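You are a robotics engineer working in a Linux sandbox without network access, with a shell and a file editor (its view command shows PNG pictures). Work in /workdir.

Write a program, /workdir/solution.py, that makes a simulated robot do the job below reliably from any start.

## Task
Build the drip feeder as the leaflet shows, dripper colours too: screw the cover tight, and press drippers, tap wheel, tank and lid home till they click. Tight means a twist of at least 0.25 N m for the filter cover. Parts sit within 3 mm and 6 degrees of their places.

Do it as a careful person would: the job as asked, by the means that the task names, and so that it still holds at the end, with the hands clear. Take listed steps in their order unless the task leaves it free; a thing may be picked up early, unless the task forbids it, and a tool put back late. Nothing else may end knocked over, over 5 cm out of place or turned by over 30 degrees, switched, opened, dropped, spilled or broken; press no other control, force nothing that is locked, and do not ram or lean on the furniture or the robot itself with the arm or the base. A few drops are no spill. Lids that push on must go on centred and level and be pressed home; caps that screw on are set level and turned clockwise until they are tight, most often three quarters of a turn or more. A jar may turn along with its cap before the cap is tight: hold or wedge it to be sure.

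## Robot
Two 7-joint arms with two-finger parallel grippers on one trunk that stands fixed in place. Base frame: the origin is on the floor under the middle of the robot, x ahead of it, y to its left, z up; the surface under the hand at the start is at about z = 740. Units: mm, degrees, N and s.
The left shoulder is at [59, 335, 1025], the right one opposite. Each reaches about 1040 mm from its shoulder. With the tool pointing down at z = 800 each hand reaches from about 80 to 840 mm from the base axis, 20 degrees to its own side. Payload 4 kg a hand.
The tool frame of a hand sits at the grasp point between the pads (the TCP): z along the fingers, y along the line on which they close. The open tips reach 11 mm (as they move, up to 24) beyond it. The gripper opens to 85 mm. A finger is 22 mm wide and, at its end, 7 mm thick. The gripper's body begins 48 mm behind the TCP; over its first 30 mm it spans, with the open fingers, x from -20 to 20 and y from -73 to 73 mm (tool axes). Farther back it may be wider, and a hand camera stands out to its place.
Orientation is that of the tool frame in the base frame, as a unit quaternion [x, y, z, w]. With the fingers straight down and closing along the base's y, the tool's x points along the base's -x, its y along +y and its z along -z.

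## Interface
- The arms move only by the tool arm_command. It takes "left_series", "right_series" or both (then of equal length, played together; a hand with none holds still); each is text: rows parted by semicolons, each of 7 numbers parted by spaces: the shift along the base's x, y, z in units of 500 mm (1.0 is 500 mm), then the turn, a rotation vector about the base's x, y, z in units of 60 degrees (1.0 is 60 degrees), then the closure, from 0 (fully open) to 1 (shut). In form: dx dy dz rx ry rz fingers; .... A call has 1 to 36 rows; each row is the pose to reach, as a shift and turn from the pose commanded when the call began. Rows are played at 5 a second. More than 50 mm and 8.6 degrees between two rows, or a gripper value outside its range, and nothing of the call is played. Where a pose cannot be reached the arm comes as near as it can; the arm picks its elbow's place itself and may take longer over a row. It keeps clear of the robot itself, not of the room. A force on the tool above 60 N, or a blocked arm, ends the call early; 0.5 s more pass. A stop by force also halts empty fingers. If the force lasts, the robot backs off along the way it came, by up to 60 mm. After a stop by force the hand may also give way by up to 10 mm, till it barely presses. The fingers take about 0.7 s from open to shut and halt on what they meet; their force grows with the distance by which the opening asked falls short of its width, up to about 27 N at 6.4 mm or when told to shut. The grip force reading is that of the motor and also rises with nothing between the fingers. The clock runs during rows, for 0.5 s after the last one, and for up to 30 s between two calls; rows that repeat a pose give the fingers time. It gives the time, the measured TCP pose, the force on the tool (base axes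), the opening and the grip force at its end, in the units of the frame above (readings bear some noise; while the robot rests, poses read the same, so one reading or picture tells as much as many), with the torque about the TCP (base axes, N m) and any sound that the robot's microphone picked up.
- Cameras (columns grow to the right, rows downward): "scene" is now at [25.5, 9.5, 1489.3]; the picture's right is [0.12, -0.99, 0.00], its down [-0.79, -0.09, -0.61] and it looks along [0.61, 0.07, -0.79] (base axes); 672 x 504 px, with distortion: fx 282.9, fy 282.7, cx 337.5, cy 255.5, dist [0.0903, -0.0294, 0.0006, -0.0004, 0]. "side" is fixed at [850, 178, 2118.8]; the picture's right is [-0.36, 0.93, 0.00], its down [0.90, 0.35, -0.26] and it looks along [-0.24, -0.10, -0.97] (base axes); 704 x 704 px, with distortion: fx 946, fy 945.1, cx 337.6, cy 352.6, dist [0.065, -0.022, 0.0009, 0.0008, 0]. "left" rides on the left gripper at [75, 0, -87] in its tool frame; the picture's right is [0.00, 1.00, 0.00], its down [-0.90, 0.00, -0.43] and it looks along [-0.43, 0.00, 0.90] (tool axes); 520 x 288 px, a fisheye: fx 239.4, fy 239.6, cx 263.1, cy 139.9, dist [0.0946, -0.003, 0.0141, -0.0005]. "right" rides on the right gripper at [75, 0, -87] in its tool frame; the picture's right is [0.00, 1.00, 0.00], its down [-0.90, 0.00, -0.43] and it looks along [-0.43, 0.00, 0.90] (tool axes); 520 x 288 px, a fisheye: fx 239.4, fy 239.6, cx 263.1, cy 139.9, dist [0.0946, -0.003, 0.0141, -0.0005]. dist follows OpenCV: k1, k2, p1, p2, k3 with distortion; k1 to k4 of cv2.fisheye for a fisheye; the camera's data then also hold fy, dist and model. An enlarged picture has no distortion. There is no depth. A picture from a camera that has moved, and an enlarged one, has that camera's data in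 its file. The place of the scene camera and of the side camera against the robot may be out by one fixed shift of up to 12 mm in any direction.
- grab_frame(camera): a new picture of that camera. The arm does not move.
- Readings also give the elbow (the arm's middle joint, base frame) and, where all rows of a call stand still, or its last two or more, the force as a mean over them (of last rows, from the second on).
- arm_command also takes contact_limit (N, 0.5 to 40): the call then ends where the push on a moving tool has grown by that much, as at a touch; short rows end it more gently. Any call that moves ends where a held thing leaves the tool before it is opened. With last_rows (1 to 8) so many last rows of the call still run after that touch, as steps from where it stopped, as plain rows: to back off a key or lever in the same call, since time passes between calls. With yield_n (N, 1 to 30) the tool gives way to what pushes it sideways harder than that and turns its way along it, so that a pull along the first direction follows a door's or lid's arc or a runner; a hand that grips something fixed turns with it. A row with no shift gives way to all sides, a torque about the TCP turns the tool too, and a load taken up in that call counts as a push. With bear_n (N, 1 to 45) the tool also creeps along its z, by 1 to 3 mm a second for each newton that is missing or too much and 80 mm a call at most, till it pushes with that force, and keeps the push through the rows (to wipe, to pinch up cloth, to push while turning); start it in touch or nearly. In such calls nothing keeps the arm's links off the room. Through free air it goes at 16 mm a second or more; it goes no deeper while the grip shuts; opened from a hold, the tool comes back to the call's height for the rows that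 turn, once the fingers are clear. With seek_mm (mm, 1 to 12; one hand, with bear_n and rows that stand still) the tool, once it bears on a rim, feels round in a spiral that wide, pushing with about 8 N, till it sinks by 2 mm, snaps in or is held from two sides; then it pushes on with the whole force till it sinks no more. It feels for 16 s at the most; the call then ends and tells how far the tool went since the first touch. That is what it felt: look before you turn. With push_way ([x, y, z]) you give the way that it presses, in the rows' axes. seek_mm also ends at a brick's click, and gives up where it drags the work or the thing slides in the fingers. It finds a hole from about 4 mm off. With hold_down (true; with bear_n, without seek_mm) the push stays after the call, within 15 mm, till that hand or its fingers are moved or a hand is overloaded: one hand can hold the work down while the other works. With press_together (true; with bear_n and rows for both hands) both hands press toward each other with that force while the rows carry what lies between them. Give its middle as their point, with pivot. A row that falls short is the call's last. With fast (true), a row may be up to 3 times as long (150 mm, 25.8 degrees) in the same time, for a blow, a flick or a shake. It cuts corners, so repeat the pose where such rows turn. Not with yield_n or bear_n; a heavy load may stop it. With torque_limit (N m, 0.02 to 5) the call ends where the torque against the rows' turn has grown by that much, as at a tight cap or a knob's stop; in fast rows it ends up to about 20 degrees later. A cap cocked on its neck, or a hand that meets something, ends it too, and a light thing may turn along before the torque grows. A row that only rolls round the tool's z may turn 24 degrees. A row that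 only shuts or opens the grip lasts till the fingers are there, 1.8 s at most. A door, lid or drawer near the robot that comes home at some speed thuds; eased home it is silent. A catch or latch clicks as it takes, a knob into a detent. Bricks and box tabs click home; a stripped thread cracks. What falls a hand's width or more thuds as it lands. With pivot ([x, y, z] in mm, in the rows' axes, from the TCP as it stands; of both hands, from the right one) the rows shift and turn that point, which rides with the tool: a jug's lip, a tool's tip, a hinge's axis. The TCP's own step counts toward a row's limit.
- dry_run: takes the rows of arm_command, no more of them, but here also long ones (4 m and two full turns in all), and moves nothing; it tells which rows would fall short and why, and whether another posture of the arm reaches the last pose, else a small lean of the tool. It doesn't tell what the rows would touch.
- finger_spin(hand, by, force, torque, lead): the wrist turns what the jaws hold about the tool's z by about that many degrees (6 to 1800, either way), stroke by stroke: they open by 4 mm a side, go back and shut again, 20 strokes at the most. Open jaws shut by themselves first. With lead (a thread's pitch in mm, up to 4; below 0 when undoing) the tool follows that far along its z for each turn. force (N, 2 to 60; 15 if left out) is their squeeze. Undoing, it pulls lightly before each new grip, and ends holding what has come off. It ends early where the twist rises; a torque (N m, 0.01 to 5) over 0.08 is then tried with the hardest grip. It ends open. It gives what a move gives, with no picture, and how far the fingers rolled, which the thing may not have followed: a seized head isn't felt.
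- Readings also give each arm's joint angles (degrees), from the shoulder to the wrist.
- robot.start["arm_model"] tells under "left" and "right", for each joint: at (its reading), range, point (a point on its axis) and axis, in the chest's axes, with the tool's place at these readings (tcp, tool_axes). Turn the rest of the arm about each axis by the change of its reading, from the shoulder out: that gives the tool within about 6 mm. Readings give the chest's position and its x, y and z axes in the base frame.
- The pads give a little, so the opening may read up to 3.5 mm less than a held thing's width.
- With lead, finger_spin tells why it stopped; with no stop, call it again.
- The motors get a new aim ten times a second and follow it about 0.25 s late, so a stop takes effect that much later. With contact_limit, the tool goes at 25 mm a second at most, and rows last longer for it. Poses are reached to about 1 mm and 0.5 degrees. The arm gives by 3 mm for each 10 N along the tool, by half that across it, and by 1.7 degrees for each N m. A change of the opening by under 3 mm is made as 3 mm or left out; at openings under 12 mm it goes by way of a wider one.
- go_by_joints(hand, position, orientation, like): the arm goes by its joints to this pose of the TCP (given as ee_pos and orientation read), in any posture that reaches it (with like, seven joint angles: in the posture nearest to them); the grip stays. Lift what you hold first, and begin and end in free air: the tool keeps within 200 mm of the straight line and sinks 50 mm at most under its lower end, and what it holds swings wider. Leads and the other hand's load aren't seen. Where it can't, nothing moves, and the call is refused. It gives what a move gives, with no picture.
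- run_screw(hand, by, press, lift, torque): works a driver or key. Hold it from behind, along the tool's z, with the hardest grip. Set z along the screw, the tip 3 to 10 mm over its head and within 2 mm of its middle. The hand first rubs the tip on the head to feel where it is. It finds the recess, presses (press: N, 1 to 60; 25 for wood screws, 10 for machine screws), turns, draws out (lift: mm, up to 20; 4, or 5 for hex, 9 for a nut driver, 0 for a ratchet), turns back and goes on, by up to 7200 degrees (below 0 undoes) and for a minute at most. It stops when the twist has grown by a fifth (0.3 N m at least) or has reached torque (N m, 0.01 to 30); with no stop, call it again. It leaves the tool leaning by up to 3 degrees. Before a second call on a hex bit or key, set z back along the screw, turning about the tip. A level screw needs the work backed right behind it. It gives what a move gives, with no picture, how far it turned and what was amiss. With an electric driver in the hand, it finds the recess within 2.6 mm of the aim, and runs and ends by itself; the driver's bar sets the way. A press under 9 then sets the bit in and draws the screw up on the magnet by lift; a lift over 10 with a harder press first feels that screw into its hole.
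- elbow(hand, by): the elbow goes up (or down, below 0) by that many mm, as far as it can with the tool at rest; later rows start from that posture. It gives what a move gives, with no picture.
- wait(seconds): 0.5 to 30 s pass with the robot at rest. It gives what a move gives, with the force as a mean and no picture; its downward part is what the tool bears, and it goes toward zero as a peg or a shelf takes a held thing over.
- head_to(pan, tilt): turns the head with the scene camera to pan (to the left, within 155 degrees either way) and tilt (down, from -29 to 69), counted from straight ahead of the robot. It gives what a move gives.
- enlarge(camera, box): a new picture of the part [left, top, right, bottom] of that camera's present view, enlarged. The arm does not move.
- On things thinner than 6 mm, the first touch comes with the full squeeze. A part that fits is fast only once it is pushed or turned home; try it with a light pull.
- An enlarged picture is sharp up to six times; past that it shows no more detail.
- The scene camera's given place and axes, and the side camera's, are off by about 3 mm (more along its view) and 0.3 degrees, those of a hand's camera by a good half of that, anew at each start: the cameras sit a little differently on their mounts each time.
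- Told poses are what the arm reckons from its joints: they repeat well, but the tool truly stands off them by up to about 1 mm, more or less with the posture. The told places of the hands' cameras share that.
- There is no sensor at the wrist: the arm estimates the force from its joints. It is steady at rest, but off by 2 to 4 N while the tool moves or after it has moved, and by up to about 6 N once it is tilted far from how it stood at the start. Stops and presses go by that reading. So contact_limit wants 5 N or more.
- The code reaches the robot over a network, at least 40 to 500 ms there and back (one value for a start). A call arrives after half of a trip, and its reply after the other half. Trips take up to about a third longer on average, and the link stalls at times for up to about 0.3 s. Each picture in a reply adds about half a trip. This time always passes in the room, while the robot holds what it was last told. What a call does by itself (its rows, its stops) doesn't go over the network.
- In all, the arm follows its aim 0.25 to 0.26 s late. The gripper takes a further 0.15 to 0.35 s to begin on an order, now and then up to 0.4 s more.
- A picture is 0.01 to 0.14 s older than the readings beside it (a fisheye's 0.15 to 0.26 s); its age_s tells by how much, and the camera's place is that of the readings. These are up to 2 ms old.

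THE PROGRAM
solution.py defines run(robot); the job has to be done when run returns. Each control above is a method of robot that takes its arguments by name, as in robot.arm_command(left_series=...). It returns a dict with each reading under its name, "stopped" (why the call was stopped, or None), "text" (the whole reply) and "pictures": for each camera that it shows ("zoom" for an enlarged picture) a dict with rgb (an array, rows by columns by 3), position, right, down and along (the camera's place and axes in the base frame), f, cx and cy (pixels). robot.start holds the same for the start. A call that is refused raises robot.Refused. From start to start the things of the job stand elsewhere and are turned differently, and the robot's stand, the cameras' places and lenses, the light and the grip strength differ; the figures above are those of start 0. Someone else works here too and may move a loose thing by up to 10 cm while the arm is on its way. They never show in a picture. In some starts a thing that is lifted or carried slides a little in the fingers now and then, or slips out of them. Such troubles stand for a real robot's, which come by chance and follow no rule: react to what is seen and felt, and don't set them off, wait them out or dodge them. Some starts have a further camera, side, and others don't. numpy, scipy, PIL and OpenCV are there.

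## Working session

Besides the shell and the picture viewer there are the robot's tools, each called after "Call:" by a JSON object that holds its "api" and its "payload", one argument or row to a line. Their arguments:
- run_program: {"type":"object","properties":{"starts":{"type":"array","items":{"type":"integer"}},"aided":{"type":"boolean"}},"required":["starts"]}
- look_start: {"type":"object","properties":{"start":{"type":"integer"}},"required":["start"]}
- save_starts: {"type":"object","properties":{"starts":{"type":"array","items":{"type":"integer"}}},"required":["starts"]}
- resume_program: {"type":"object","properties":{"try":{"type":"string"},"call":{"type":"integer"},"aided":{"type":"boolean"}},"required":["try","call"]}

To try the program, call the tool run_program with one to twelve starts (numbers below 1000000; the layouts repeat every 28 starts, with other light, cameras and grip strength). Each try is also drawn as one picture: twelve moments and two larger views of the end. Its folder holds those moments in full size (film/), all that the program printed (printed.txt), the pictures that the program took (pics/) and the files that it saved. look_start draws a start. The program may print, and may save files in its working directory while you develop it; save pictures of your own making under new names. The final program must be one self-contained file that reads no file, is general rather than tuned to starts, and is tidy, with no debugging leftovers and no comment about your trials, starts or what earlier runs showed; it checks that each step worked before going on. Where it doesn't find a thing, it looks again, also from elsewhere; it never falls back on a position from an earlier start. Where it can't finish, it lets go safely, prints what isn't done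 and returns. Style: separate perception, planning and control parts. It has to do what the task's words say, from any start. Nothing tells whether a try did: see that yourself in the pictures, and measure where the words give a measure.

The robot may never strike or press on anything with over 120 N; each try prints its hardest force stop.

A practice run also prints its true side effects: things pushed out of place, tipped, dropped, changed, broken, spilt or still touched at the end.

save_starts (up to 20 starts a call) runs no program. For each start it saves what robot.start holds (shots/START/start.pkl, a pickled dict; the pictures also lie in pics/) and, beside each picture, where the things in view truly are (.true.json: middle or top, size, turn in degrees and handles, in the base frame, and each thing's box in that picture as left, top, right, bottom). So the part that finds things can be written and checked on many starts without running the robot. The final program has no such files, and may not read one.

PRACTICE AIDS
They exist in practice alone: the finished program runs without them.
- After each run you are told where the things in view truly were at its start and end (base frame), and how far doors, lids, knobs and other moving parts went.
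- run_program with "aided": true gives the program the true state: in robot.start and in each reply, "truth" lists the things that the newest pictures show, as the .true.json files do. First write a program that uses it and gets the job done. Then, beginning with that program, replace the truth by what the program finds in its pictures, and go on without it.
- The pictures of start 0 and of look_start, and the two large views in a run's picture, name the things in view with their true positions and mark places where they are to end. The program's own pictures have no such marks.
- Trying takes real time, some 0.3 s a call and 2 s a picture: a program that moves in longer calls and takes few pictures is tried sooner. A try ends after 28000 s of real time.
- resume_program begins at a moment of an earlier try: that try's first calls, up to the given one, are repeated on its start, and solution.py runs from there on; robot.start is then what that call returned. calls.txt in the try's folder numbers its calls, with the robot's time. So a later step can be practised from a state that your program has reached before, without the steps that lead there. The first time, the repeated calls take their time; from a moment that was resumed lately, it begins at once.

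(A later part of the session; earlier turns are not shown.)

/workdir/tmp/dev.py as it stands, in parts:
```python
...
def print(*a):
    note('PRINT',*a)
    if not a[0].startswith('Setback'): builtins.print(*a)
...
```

Call:
{"api": "run_program", "payload": {
  "starts": [244,245,246,247,416,417,418,419,420,421,422,423]
}}

```text
start 244: the program ran to its end; ended at 752 s after 364 calls; force stops 0; side effects: none; picture: runs/037_start244/film.png
truly, at the start (base frame, mm): filter screen middle [531.0, 265.0, 776.0], turned 92.0 degrees; orange seal middle [696.0, -22.0, 756.0], turned -124.0 degrees; filter cover middle [497.0, 345.0, 774.0], turned 119.0 degrees; feed tank middle [757.0, 303.0, 773.0], turned 60.0 degrees; tank lid middle [687.0, 117.0, 763.0], turned 126.0 degrees; tap wheel middle [673.0, -211.0, 757.0], turned -121.0 degrees; red dripper middle [446.0, -120.0, 750.0], turned -66.0 degrees; green dripper middle [442.0, -354.0, 750.0], turned 130.0 degrees; blue dripper middle [555.0, -316.0, 760.0], turned 35.0 degrees; red dripper middle [527.0, -148.0, 760.0], turned 147.0 degrees; blue dripper middle [505.0, -235.0, 773.0], turned -90.0 degrees; green dripper middle [511.0, -379.0, 750.0], turned -124.0 degrees; feeder base middle [557.0, 10.0, 780.0], turned -90.0 degrees; plywood board middle [590.0, 10.0, 755.0], turned -90.0 degrees; orange t-shirt middle [793.0, 580.0, 770.0], its own corners (two of the hem, then the upper outer ends) [[715.0, 601.0, 742.0], [782.0, 551.0, 744.0], [781.0, 494.0, 741.0], [738.0, 669.0, 741.0]], the middle of its top edge [892.0, 555.0, 749.0], 18% lying open
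truly, at the end (base frame, mm): filter screen middle [593.0, 54.0, 792.0], turned 82.0 degrees; orange seal middle [593.0, 54.0, 819.0], turned -105.0 degrees; filter cover middle [593.0, 55.0, 820.0], turned 53.0 degrees; feed tank middle [593.0, 55.0, 890.0], turned 69.0 degrees; tank lid middle [593.0, 55.0, 954.0], turned 106.0 degrees; tap wheel middle [592.0, -50.0, 797.0], turned -40.0 degrees; red dripper middle [519.0, -10.0, 794.0], turned -169.0 degrees; green dripper middle [519.0, 70.0, 794.0], turned 170.0 degrees; blue dripper middle [518.0, -50.0, 794.0], turned -111.0 degrees; red dripper middle [519.0, 110.0, 794.0], turned 159.0 degrees; blue dripper middle [519.0, 30.0, 794.0], turned -60.0 degrees; green dripper middle [518.0, -90.0, 794.0], turned -49.0 degrees; straining cloth middle [570.0, -501.0, 760.0], its own corners [[536.0, -445.0, 741.0], [521.0, -545.0, 741.0], [592.0, -580.0, 741.0], [628.0, -405.0, 741.0]], 29% lying open
The drip feeder is built.

start 245: the program ran to its end; ended at 1003 s after 438 calls; force stops 0; side effects: none; picture: runs/037_start245/film.png
truly, at the start (base frame, mm): filter screen middle [472.0, 320.0, 754.0], turned 88.0 degrees; orange seal middle [776.0, -71.0, 753.0], turned 27.0 degrees; filter cover middle [581.0, 387.0, 764.0], turned 109.0 degrees; feed tank middle [604.0, 283.0, 777.0], turned 90.0 degrees; tank lid middle [756.0, 230.0, 763.0], turned 90.0 degrees; tap wheel middle [670.0, -308.0, 757.0], turned 179.0 degrees; red dripper middle [613.0, -326.0, 760.0], turned -66.0 degrees; green dripper middle [587.0, -215.0, 760.0], turned -30.0 degrees; blue dripper middle [562.0, -143.0, 760.0], turned 70.0 degrees; red dripper middle [594.0, -384.0, 750.0], turned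 146.0 degrees; blue dripper middle [569.0, -346.0, 750.0], turned -58.0 degrees; green dripper middle [490.0, -73.0, 750.0], turned 69.0 degrees; feeder base middle [607.0, 10.0, 780.0], turned -90.0 degrees; plywood board middle [640.0, 10.0, 755.0], turned -90.0 degrees; straining cloth middle [620.0, -501.0, 760.0], its own corners [[586.0, -445.0, 741.0], [571.0, -545.0, 741.0], [642.0, -580.0, 741.0], [678.0, -405.0, 741.0]], 29% lying open
truly, at the end (base frame, mm): filter screen middle [644.0, 56.0, 792.0], turned 9.0 degrees; orange seal middle [644.0, 56.0, 819.0], turned 15.0 degrees; filter cover middle [643.0, 55.0, 820.0], turned 95.0 degrees; feed tank middle [643.0, 55.0, 890.0], turned 112.0 degrees; tank lid middle [643.0, 55.0, 954.0], turned 80.0 degrees; tap wheel middle [643.0, -50.0, 797.0], turned 177.0 degrees; red dripper middle [569.0, -10.0, 794.0], turned 24.0 degrees; green dripper middle [569.0, -90.0, 794.0], turned -114.0 degrees; blue dripper middle [569.0, -50.0, 794.0], turned -45.0 degrees; red dripper middle [569.0, 110.0, 794.0], turned 170.0 degrees; blue dripper middle [569.0, 30.0, 794.0], turned 144.0 degrees; green dripper middle [569.0, 70.0, 794.0], turned 75.0 degrees; straining cloth middle [620.0, -501.0, 760.0], its own corners [[586.0, -445.0, 741.0], [571.0, -545.0, 741.0], [642.0, -580.0, 741.0], [678.0, -405.0, 741.0]], 29% lying open
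The drip feeder is built.

start 246: the program ran to its end; ended at 827 s after 387 calls; force stops 0; side effects: none; picture: runs/037_start246/film.png
truly, at the start (base frame, mm): filter screen middle [505.0, 195.0, 776.0], turned -90.0 degrees; orange seal middle [700.0, 217.0, 756.0], turned -97.0 degrees; filter cover middle [436.0, 321.0, 770.0], turned 23.0 degrees; feed tank middle [791.0, 418.0, 767.0], turned -119.0 degrees; tank lid middle [689.0, 120.0, 763.0], turned 46.0 degrees; tap wheel middle [641.0, -326.0, 757.0], turned 79.0 degrees; red dripper middle [429.0, -39.0, 750.0], turned 12.0 degrees; green dripper middle [525.0, -151.0, 760.0], turned 99.0 degrees; blue dripper middle [426.0, -98.0, 750.0], turned -1.0 degrees; red dripper middle [575.0, -357.0, 750.0], turned 106.0 degrees; blue dripper middle [540.0, -253.0, 760.0], turned -10.0 degrees; green dripper middle [595.0, -248.0, 760.0], turned 11.0 degrees; feeder base middle [557.0, 10.0, 780.0], turned -90.0 degrees; plywood board middle [590.0, 10.0, 755.0], turned -90.0 degrees; drip feeder leaflet middle [851.0, 27.0, 873.0], turned -91.0 degrees
truly, at the end (base frame, mm): filter screen middle [592.0, 56.0, 792.0], turned -110.0 degrees; orange seal middle [592.0, 56.0, 819.0], turned -106.0 degrees; filter cover middle [593.0, 55.0, 820.0], turned -47.0 degrees; feed tank middle [593.0, 55.0, 890.0], turned 104.0 degrees; tank lid middle [593.0, 55.0, 954.0], turned 29.0 degrees; tap wheel middle [593.0, -50.0, 797.0], turned 79.0 degrees; red dripper middle [519.0, 110.0, 794.0], turned -119.0 degrees; green dripper middle [519.0, 70.0, 794.0], turned 163.0 degrees; blue dripper middle [519.0, 30.0, 794.0], turned 80.0 degrees; red dripper middle [519.0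, -10.0, 794.0], turned 139.0 degrees; blue dripper middle [519.0, -50.0, 794.0], turned -35.0 degrees; green dripper middle [519.0, -90.0, 794.0], turned -35.0 degrees; straining cloth middle [570.0, -501.0, 760.0], its own corners [[536.0, -445.0, 741.0], [521.0, -545.0, 741.0], [592.0, -580.0, 741.0], [628.0, -405.0, 741.0]], 29% lying open
The drip feeder is built.

start 247: the program ran to its end; ended at 1077 s after 444 calls; force stops 0; side effects: none; picture: runs/037_start247/film.png
truly, at the start (base frame, mm): filter screen middle [477.0, 45.0, 766.0], turned 103.0 degrees; orange seal middle [701.0, 268.0, 756.0], turned -107.0 degrees; filter cover middle [614.0, 386.0, 774.0], turned -165.0 degrees; feed tank middle [806.0, 504.0, 767.0], turned -120.0 degrees; tank lid middle [735.0, 179.0, 763.0], turned 96.0 degrees; tap wheel middle [660.0, -174.0, 757.0], turned 127.0 degrees; red dripper middle [528.0, -315.0, 750.0], turned -4.0 degrees; green dripper middle [490.0, -17.0, 750.0], turned 33.0 degrees; blue dripper middle [487.0, -62.0, 750.0], turned 177.0 degrees; red dripper middle [598.0, -299.0, 750.0], turned -166.0 degrees; blue dripper middle [588.0, -169.0, 760.0], turned -36.0 degrees; green dripper middle [588.0, -262.0, 760.0], turned 5.0 degrees; feeder base middle [607.0, 60.0, 780.0], turned -90.0 degrees; plywood board middle [640.0, 60.0, 755.0], turned -90.0 degrees
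truly, at the end (base frame, mm): filter screen middle [643.0, 105.0, 792.0], turned 112.0 degrees; orange seal middle [644.0, 106.0, 819.0], turned -136.0 degrees; filter cover middle [643.0, 106.0, 820.0], turned 142.0 degrees; feed tank middle [643.0, 106.0, 890.0], turned -130.0 degrees; tank lid middle [643.0, 106.0, 954.0], turned 75.0 degrees; tap wheel middle [643.0, 1.0, 797.0], turned 116.0 degrees; red dripper middle [569.0, 161.0, 794.0], turned 68.0 degrees; green dripper middle [569.0, -39.0, 794.0], turned -150.0 degrees; blue dripper middle [569.0, 81.0, 794.0], turned 170.0 degrees; red dripper middle [569.0, 41.0, 794.0], turned 111.0 degrees; blue dripper middle [569.0, 1.0, 794.0], turned -45.0 degrees; green dripper middle [569.0, 121.0, 794.0], turned 165.0 degrees; straining cloth middle [620.0, -451.0, 760.0], its own corners [[586.0, -395.0, 741.0], [571.0, -495.0, 741.0], [642.0, -530.0, 741.0], [678.0, -355.0, 741.0]], 29% lying open
Setback: the red dripper has slipped out of the fingers.
Setback: the feed tank has slipped out of the fingers.
The drip feeder is built.

start 416: the program ran to its end; ended at 872 s after 390 calls; force stops 0; side effects: none; picture: runs/037_start416/film.png
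truly, at the start (base frame, mm): filter screen middle [641.0, 245.0, 776.0], turned -129.0 degrees; orange seal middle [798.0, 66.0, 756.0], turned -165.0 degrees; filter cover middle [566.0, 270.0, 774.0], turned 31.0 degrees; feed tank middle [752.0, 458.0, 767.0], turned -93.0 degrees; tank lid middle [798.0, -26.0, 763.0], turned 148.0 degrees; tap wheel middle [816.0, -277.0, 757.0], turned 128.0 degrees; red dripper middle [696.0, -331.0, 760.0], turned -22.0 degrees; green dripper middle [540.0, -142.0, 750.0], turned 65.0 degrees; blue dripper middle [626.0, -207.0, 760.0], turned 0.0 degrees; red dripper middle [670.0, -409.0, 750.0], turned -140.0 degrees; blue dripper middle [634.0, -325.0, 760.0], turned 20.0 degrees; green dripper middle [615.0, -416.0, 750.0], turned -117.0 degrees; feeder base middle [657.0, -40.0, 780.0], turned -90.0 degrees; plywood board middle [690.0, -40.0, 755.0], turned -90.0 degrees; straining cloth middle [670.0, -551.0, 760.0], its own corners [[636.0, -495.0, 741.0], [621.0, -595.0, 741.0], [692.0, -630.0, 741.0], [728.0, -455.0, 741.0]], 29% lying open
truly, at the end (base frame, mm): filter screen middle [694.0, 5.0, 792.0], turned -108.0 degrees; orange seal middle [694.0, 5.0, 819.0], turned -155.0 degrees; filter cover middle [693.0, 5.0, 820.0], turned -44.0 degrees; feed tank middle [693.0, 5.0, 890.0], turned 86.0 degrees; tank lid middle [693.0, 5.0, 954.0], turned 168.0 degrees; tap wheel middle [693.0, -100.0, 797.0], turned 176.0 degrees; red dripper middle [619.0, -59.0, 794.0], turned 75.0 degrees; green dripper middle [619.0, 21.0, 794.0], turned 60.0 degrees; blue dripper middle [619.0, -19.0, 794.0], turned -135.0 degrees; red dripper middle [619.0, 61.0, 794.0], turned 158.0 degrees; blue dripper middle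 [619.0, -99.0, 794.0], turned 179.0 degrees; green dripper middle [619.0, -139.0, 794.0], turned 95.0 degrees; straining cloth middle [670.0, -551.0, 760.0], its own corners [[636.0, -495.0, 741.0], [621.0, -595.0, 741.0], [692.0, -630.0, 741.0], [728.0, -455.0, 741.0]], 29% lying open
The drip feeder is built.

start 417: the program ran to its end; ended at 1003 s after 440 calls; force stops 0; side effects: none; picture: runs/037_start417/film.png
truly, at the start (base frame, mm): filter screen middle [467.0, 285.0, 776.0], turned 90.0 degrees; orange seal middle [731.0, -17.0, 750.0], turned 168.0 degrees; filter cover middle [541.0, 337.0, 764.0], turned -75.0 degrees; feed tank middle [738.0, 292.0, 774.0], turned -46.0 degrees; tank lid middle [693.0, 59.0, 763.0], turned 93.0 degrees; tap wheel middle [664.0, -321.0, 757.0], turned -62.0 degrees; red dripper middle [533.0, -427.0, 750.0], turned -152.0 degrees; green dripper middle [540.0, -228.0, 760.0], turned 3.0 degrees; blue dripper middle [398.0, -106.0, 750.0], turned 20.0 degrees; red dripper middle [429.0, -150.0, 750.0], turned -107.0 degrees; blue dripper middle [523.0, -365.0, 760.0], turned 139.0 degrees; green dripper middle [581.0, -402.0, 750.0], turned -31.0 degrees; feeder base middle [557.0, -40.0, 780.0], turned -90.0 degrees; plywood board middle [590.0, -40.0, 755.0], turned -90.0 degrees
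truly, at the end (base frame, mm): filter screen middle [593.0, 5.0, 792.0], turned 70.0 degrees; orange seal middle [594.0, 5.0, 819.0], turned 127.0 degrees; filter cover middle [593.0, 5.0, 820.0], turned -133.0 degrees; feed tank middle [593.0, 5.0, 890.0], turned 139.0 degrees; tank lid middle [593.0, 5.0, 954.0], turned 62.0 degrees; tap wheel middle [593.0, -100.0, 797.0], turned -53.0 degrees; red dripper middle [519.0, 60.0, 794.0], turned 169.0 degrees; green dripper middle [518.0, -140.0, 794.0], turned -3.0 degrees; blue dripper middle [519.0, -20.0, 794.0], turned 35.0 degrees; red dripper middle [519.0, -60.0, 794.0], turned -60.0 degrees; blue dripper middle [519.0, -100.0, 794.0], turned 15.0 degrees; green dripper middle [519.0, 20.0, 794.0], turned 58.0 degrees; straining cloth middle [570.0, -551.0, 760.0], its own corners [[536.0, -495.0, 741.0], [521.0, -595.0, 741.0], [592.0, -630.0, 741.0], [628.0, -455.0, 741.0]], 29% lying open
Setback: the blue dripper does not come to rest over its place.
The drip feeder is built.

start 418: the program ran to its end; ended at 993 s after 426 calls; force stops 0; side effects: none; picture: runs/037_start418/film.png
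truly, at the start (base frame, mm): filter screen middle [525.0, 318.0, 766.0], turned -16.0 degrees; orange seal middle [692.0, 54.0, 756.0], turned -163.0 degrees; filter cover middle [565.0, 231.0, 774.0], turned -2.0 degrees; feed tank middle [651.0, 358.0, 767.0], turned 7.0 degrees; tank lid middle [705.0, 145.0, 763.0], turned -90.0 degrees; tap wheel middle [666.0, -339.0, 757.0], turned 140.0 degrees; red dripper middle [527.0, -197.0, 760.0], turned 96.0 degrees; green dripper middle [424.0, -85.0, 750.0], turned 175.0 degrees; blue dripper middle [457.0, -414.0, 750.0], turned 1.0 degrees; red dripper middle [533.0, -317.0, 760.0], turned 139.0 degrees; blue dripper middle [526.0, -408.0, 750.0], turned 9.0 degrees; green dripper middle [539.0, -240.0, 760.0], turned -15.0 degrees; feeder base middle [557.0, -40.0, 780.0], turned -90.0 degrees; plywood board middle [590.0, -40.0, 755.0], turned -90.0 degrees; drip feeder leaflet middle [851.0, -30.0, 873.0], turned -90.0 degrees; straining cloth middle [570.0, -551.0, 760.0], its own corners [[536.0, -495.0, 741.0], [521.0, -595.0, 741.0], [592.0, -630.0, 741.0], [628.0, -455.0, 741.0]], 29% lying open
truly, at the end (base frame, mm): filter screen middle [589.0, 7.0, 792.0], turned -3.0 degrees; orange seal middle [589.0, 6.0, 819.0], turned -173.0 degrees; filter cover middle [589.0, 7.0, 820.0], turned -48.0 degrees; feed tank middle [589.0, 7.0, 890.0], turned -61.0 degrees; tank lid middle [589.0, 7.0, 954.0], turned -110.0 degrees; tap wheel middle [591.0, -98.0, 797.0], turned 132.0 degrees; red dripper middle [513.0, 60.0, 794.0], turned 65.0 degrees; green dripper middle [514.0, 20.0, 794.0], turned -156.0 degrees; blue dripper middle [517.0, -100.0, 794.0], turned 162.0 degrees; red dripper middle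 [516.0, -60.0, 794.0], turned -58.0 degrees; blue dripper middle [515.0, -20.0, 794.0], turned -79.0 degrees; green dripper middle [518.0, -140.0, 794.0], turned 55.0 degrees; straining cloth middle [570.0, -551.0, 760.0], its own corners [[536.0, -495.0, 741.0], [521.0, -595.0, 741.0], [592.0, -630.0, 741.0], [628.0, -455.0, 741.0]], 29% lying open
Setback: the fingers missed the blue dripper.
The drip feeder is built.

start 419: the program ran to its end; ended at 812 s after 398 calls; force stops 0; side effects: none; picture: runs/037_start419/film.png
truly, at the start (base frame, mm): filter screen middle [529.0, 390.0, 754.0], turned 1.0 degrees; orange seal middle [691.0, -1.0, 756.0], turned -137.0 degrees; filter cover middle [431.0, 313.0, 769.0], turned 113.0 degrees; feed tank middle [655.0, 514.0, 767.0], turned -96.0 degrees; tank lid middle [688.0, 177.0, 763.0], turned -59.0 degrees; tap wheel middle [666.0, -304.0, 757.0], turned 164.0 degrees; red dripper middle [469.0, -367.0, 750.0], turned -67.0 degrees; green dripper middle [438.0, -88.0, 750.0], turned 98.0 degrees; blue dripper middle [495.0, -155.0, 760.0], turned 107.0 degrees; red dripper middle [583.0, -344.0, 750.0], turned 147.0 degrees; blue dripper middle [505.0, -289.0, 773.0], turned 136.0 degrees; green dripper middle [548.0, -356.0, 750.0], turned 9.0 degrees; feeder base middle [557.0, 10.0, 780.0], turned -90.0 degrees; straining cloth middle [570.0, -501.0, 760.0], its own corners [[536.0, -445.0, 741.0], [521.0, -545.0, 741.0], [592.0, -580.0, 741.0], [628.0, -405.0, 741.0]], 29% lying open; plywood board middle [590.0, 10.0, 755.0], turned -90.0 degrees; drip feeder leaflet middle [848.0, 41.0, 873.0], turned -90.0 degrees
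truly, at the end (base frame, mm): filter screen middle [592.0, 56.0, 792.0], turned 35.0 degrees; orange seal middle [592.0, 55.0, 819.0], turned -137.0 degrees; filter cover middle [593.0, 55.0, 820.0], turned 145.0 degrees; feed tank middle [593.0, 55.0, 890.0], turned 78.0 degrees; tank lid middle [593.0, 55.0, 954.0], turned -49.0 degrees; tap wheel middle [593.0, -50.0, 797.0], turned -115.0 degrees; red dripper middle [519.0, 110.0, 794.0], turned 61.0 degrees; green dripper middle [519.0, -90.0, 794.0], turned 179.0 degrees; blue dripper middle [519.0, -50.0, 794.0], turned 96.0 degrees; red dripper middle [519.0, -10.0, 794.0], turned 168.0 degrees; blue dripper middle [519.0, 30.0, 794.0], turned -155.0 degrees; green dripper middle [519.0, 70.0, 794.0], turned 165.0 degrees; straining cloth middle [570.0, -501.0, 760.0], its own corners [[536.0, -445.0, 741.0], [521.0, -545.0, 741.0], [592.0, -580.0, 741.0], [628.0, -405.0, 741.0]], 29% lying open
The drip feeder is built.

start 420: the program ran to its end; ended at 1062 s after 455 calls; force stops 0; side effects: none; picture: runs/037_start420/film.png
truly, at the start (base frame, mm): filter screen middle [505.0, 245.0, 776.0], turned -90.0 degrees; orange seal middle [663.0, 154.0, 756.0], turned -94.0 degrees; filter cover middle [551.0, 433.0, 764.0], turned -61.0 degrees; feed tank middle [756.0, 373.0, 767.0], turned 77.0 degrees; tank lid middle [671.0, 247.0, 763.0], turned 83.0 degrees; tap wheel middle [706.0, -240.0, 757.0], turned -21.0 degrees; red dripper middle [599.0, -170.0, 760.0], turned 17.0 degrees; green dripper middle [519.0, -332.0, 750.0], turned 75.0 degrees; blue dripper middle [536.0, -204.0, 760.0], turned -28.0 degrees; red dripper middle [581.0, -297.0, 750.0], turned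 -133.0 degrees; blue dripper middle [521.0, -300.0, 750.0], turned -66.0 degrees; green dripper middle [445.0, -302.0, 750.0], turned -76.0 degrees; feeder base middle [557.0, 60.0, 780.0], turned -90.0 degrees; plywood board middle [590.0, 60.0, 755.0], turned -90.0 degrees; straining cloth middle [570.0, -451.0, 760.0], its own corners [[536.0, -395.0, 741.0], [521.0, -495.0, 741.0], [592.0, -530.0, 741.0], [628.0, -355.0, 741.0]], 29% lying open
truly, at the end (base frame, mm): filter screen middle [593.0, 105.0, 792.0], turned -140.0 degrees; orange seal middle [593.0, 106.0, 819.0], turned -94.0 degrees; filter cover middle [593.0, 105.0, 820.0], turned -146.0 degrees; feed tank middle [593.0, 105.0, 890.0], turned -130.0 degrees; tank lid middle [593.0, 105.0, 954.0], turned 53.0 degrees; tap wheel middle [593.0, 0.0, 797.0], turned -3.0 degrees; red dripper middle [519.0, 160.0, 794.0], turned 166.0 degrees; green dripper middle [519.0, 120.0, 794.0], turned -180.0 degrees; blue dripper middle [519.0, 0.0, 794.0], turned 39.0 degrees; red dripper middle [519.0, 40.0, 794.0], turned 164.0 degrees; blue dripper middle [519.0, 80.0, 794.0], turned -165.0 degrees; green dripper middle [519.0, -40.0, 794.0], turned -139.0 degrees; straining cloth middle [570.0, -451.0, 760.0], its own corners [[536.0, -395.0, 741.0], [521.0, -495.0, 741.0], [592.0, -530.0, 741.0], [628.0, -355.0, 741.0]], 29% lying open
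The drip feeder is built.

start 421: the program ran to its end; ended at 904 s after 406 calls; force stops 0; side effects: none; picture: runs/037_start421/film.png
truly, at the start (base frame, mm): filter screen middle [493.0, 378.0, 766.0], turned -133.0 degrees; orange seal middle [627.0, 195.0, 756.0], turned 130.0 degrees; filter cover middle [536.0, 308.0, 774.0], turned 14.0 degrees; feed tank middle [658.0, 409.0, 767.0], turned 176.0 degrees; tank lid middle [682.0, -118.0, 763.0], turned -177.0 degrees; tap wheel middle [615.0, -255.0, 757.0], turned 41.0 degrees; red dripper middle [444.0, -54.0, 750.0], turned -125.0 degrees; green dripper middle [546.0, -145.0, 760.0], turned 84.0 degrees; blue dripper middle [445.0, -117.0, 751.0], turned 114.0 degrees; red dripper middle [567.0, -354.0, 750.0], turned -16.0 degrees; blue dripper middle [503.0, -352.0, 750.0], turned -141.0 degrees; green dripper middle [486.0, -388.0, 750.0], turned 4.0 degrees; feeder base middle [557.0, 10.0, 780.0], turned -90.0 degrees; plywood board middle [590.0, 10.0, 755.0], turned -90.0 degrees
truly, at the end (base frame, mm): filter screen middle [593.0, 55.0, 792.0], turned 167.0 degrees; orange seal middle [593.0, 54.0, 819.0], turned 140.0 degrees; filter cover middle [593.0, 55.0, 820.0], turned 18.0 degrees; feed tank middle [593.0, 55.0, 890.0], turned -144.0 degrees; tank lid middle [593.0, 55.0, 954.0], turned -180.0 degrees; tap wheel middle [593.0, -50.0, 797.0], turned 51.0 degrees; red dripper middle [519.0, 110.0, 794.0], turned 72.0 degrees; green dripper middle [518.0, -90.0, 794.0], turned 146.0 degrees; blue dripper middle [519.0, 30.0, 794.0], turned -150.0 degrees; red dripper middle [519.0, -10.0, 794.0], turned -165.0 degrees; blue dripper middle [519.0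, -50.0, 794.0], turned -160.0 degrees; green dripper middle [519.0, 70.0, 794.0], turned 180.0 degrees; straining cloth middle [570.0, -501.0, 760.0], its own corners [[536.0, -445.0, 741.0], [521.0, -545.0, 741.0], [592.0, -580.0, 741.0], [628.0, -405.0, 741.0]], 29% lying open
The drip feeder is built.

start 422: the program ran to its end; ended at 1049 s after 443 calls; force stops 0; side effects: none; picture: runs/037_start422/film.png
truly, at the start (base frame, mm): filter screen middle [422.0, -71.0, 766.0], turned -159.0 degrees; orange seal middle [595.0, 159.0, 756.0], turned 41.0 degrees; filter cover middle [485.0, 315.0, 771.0], turned -108.0 degrees; feed tank middle [605.0, 327.0, 774.0], turned 84.0 degrees; tank lid middle [715.0, 76.0, 763.0], turned -79.0 degrees; tap wheel middle [617.0, -371.0, 757.0], turned 116.0 degrees; red dripper middle [453.0, -422.0, 750.0], turned -151.0 degrees; green dripper middle [537.0, -275.0, 760.0], turned -36.0 degrees; blue dripper middle [409.0, -174.0, 750.0], turned 117.0 degrees; red dripper middle [510.0, -197.0, 760.0], turned 133.0 degrees; blue dripper middle [440.0, -115.0, 750.0], turned 106.0 degrees; green dripper middle [568.0, -412.0, 750.0], turned -65.0 degrees; feeder base middle [557.0, -40.0, 780.0], turned -90.0 degrees; plywood board middle [590.0, -40.0, 755.0], turned -90.0 degrees; straining cloth middle [570.0, -551.0, 760.0], its own corners [[536.0, -495.0, 741.0], [521.0, -595.0, 741.0], [592.0, -630.0, 741.0], [628.0, -455.0, 741.0]], 29% lying open
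truly, at the end (base frame, mm): filter screen middle [593.0, 5.0, 792.0], turned 161.0 degrees; orange seal middle [594.0, 5.0, 819.0], turned 91.0 degrees; filter cover middle [592.0, 5.0, 820.0], turned -157.0 degrees; feed tank middle [592.0, 5.0, 890.0], turned 109.0 degrees; tank lid middle [592.0, 5.0, 954.0], turned -81.0 degrees; tap wheel middle [592.0, -100.0, 797.0], turned 116.0 degrees; red dripper middle [519.0, 60.0, 794.0], turned -51.0 degrees; green dripper middle [518.0, -140.0, 794.0], turned -47.0 degrees; blue dripper middle [518.0, -20.0, 794.0], turned -33.0 degrees; red dripper middle [518.0, -60.0, 794.0], turned -147.0 degrees; blue dripper middle [518.0, -100.0, 794.0], turned -136.0 degrees; green dripper middle [518.0, 20.0, 794.0], turned -168.0 degrees; straining cloth middle [570.0, -551.0, 760.0], its own corners [[536.0, -495.0, 741.0], [521.0, -595.0, 741.0], [592.0, -630.0, 741.0], [628.0, -455.0, 741.0]], 29% lying open
Setback: the red dripper has slipped out of the fingers.
Setback: the fingers missed the blue dripper.
The drip feeder is built.

start 423: the program ran to its end; ended at 1078 s after 450 calls; force stops 0; side effects: none; picture: runs/037_start423/film.png
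truly, at the start (base frame, mm): filter screen middle [505.0, 145.0, 776.0], turned -90.0 degrees; orange seal middle [613.0, 166.0, 756.0], turned -5.0 degrees; filter cover middle [506.0, 246.0, 774.0], turned -176.0 degrees; feed tank middle [564.0, 262.0, 777.0], turned 175.0 degrees; tank lid middle [702.0, 166.0, 763.0], turned -101.0 degrees; tap wheel middle [726.0, -345.0, 753.0], turned -158.0 degrees; red dripper middle [524.0, -403.0, 750.0], turned -99.0 degrees; green dripper middle [419.0, -93.0, 750.0], turned -60.0 degrees; blue dripper middle [420.0, -163.0, 750.0], turned -63.0 degrees; red dripper middle [537.0, -346.0, 760.0], turned -33.0 degrees; blue dripper middle [442.0, -416.0, 750.0], turned 53.0 degrees; green dripper middle [535.0, -237.0, 760.0], turned -38.0 degrees; feeder base middle [557.0, -40.0, 780.0], turned -90.0 degrees; plywood board middle [590.0, -40.0, 755.0], turned -90.0 degrees; straining cloth middle [570.0, -551.0, 760.0], its own corners [[536.0, -495.0, 741.0], [521.0, -595.0, 741.0], [592.0, -630.0, 741.0], [628.0, -455.0, 741.0]], 29% lying open
truly, at the end (base frame, mm): filter screen middle [593.0, 6.0, 792.0], turned -89.0 degrees; orange seal middle [594.0, 5.0, 819.0], turned -19.0 degrees; filter cover middle [593.0, 6.0, 820.0], turned 137.0 degrees; feed tank middle [593.0, 6.0, 890.0], turned -109.0 degrees; tank lid middle [593.0, 6.0, 954.0], turned -131.0 degrees; tap wheel middle [593.0, -99.0, 797.0], turned -165.0 degrees; red dripper middle [519.0, 61.0, 794.0], turned 155.0 degrees; green dripper middle [519.0, 21.0, 794.0], turned -69.0 degrees; blue dripper middle [519.0, -99.0, 794.0], turned -49.0 degrees; red dripper middle [519.0, -59.0, 794.0], turned -15.0 degrees; blue dripper middle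 [519.0, -19.0, 794.0], turned 129.0 degrees; green dripper middle [519.0, -139.0, 794.0], turned -86.0 degrees; straining cloth middle [570.0, -551.0, 760.0], its own corners [[536.0, -495.0, 741.0], [521.0, -595.0, 741.0], [592.0, -630.0, 741.0], [628.0, -455.0, 741.0]], 29% lying open
Setback: the red dripper has slipped out of the fingers.
Setback: the tap wheel has slipped out of the fingers.
Setback: the orange seal has slipped out of the fingers.
The drip feeder is built.
```

```bash
cd /workdir && cmp solution.py old/final_v5.py && echo same && python3 -c "import ast;t=ast.parse(open('solution.py').read());print([n.name for n in t.body if isinstance(n,ast.FunctionDef) and n.name=='run'])" && wc -l solution.py && (grep -nE "open\(|pickle|truth|imwrite|\.save\(|np\.load" solution.py || echo "no file or truth use")
```

```text
same
['run']
2613 solution.py
no file or truth use
```

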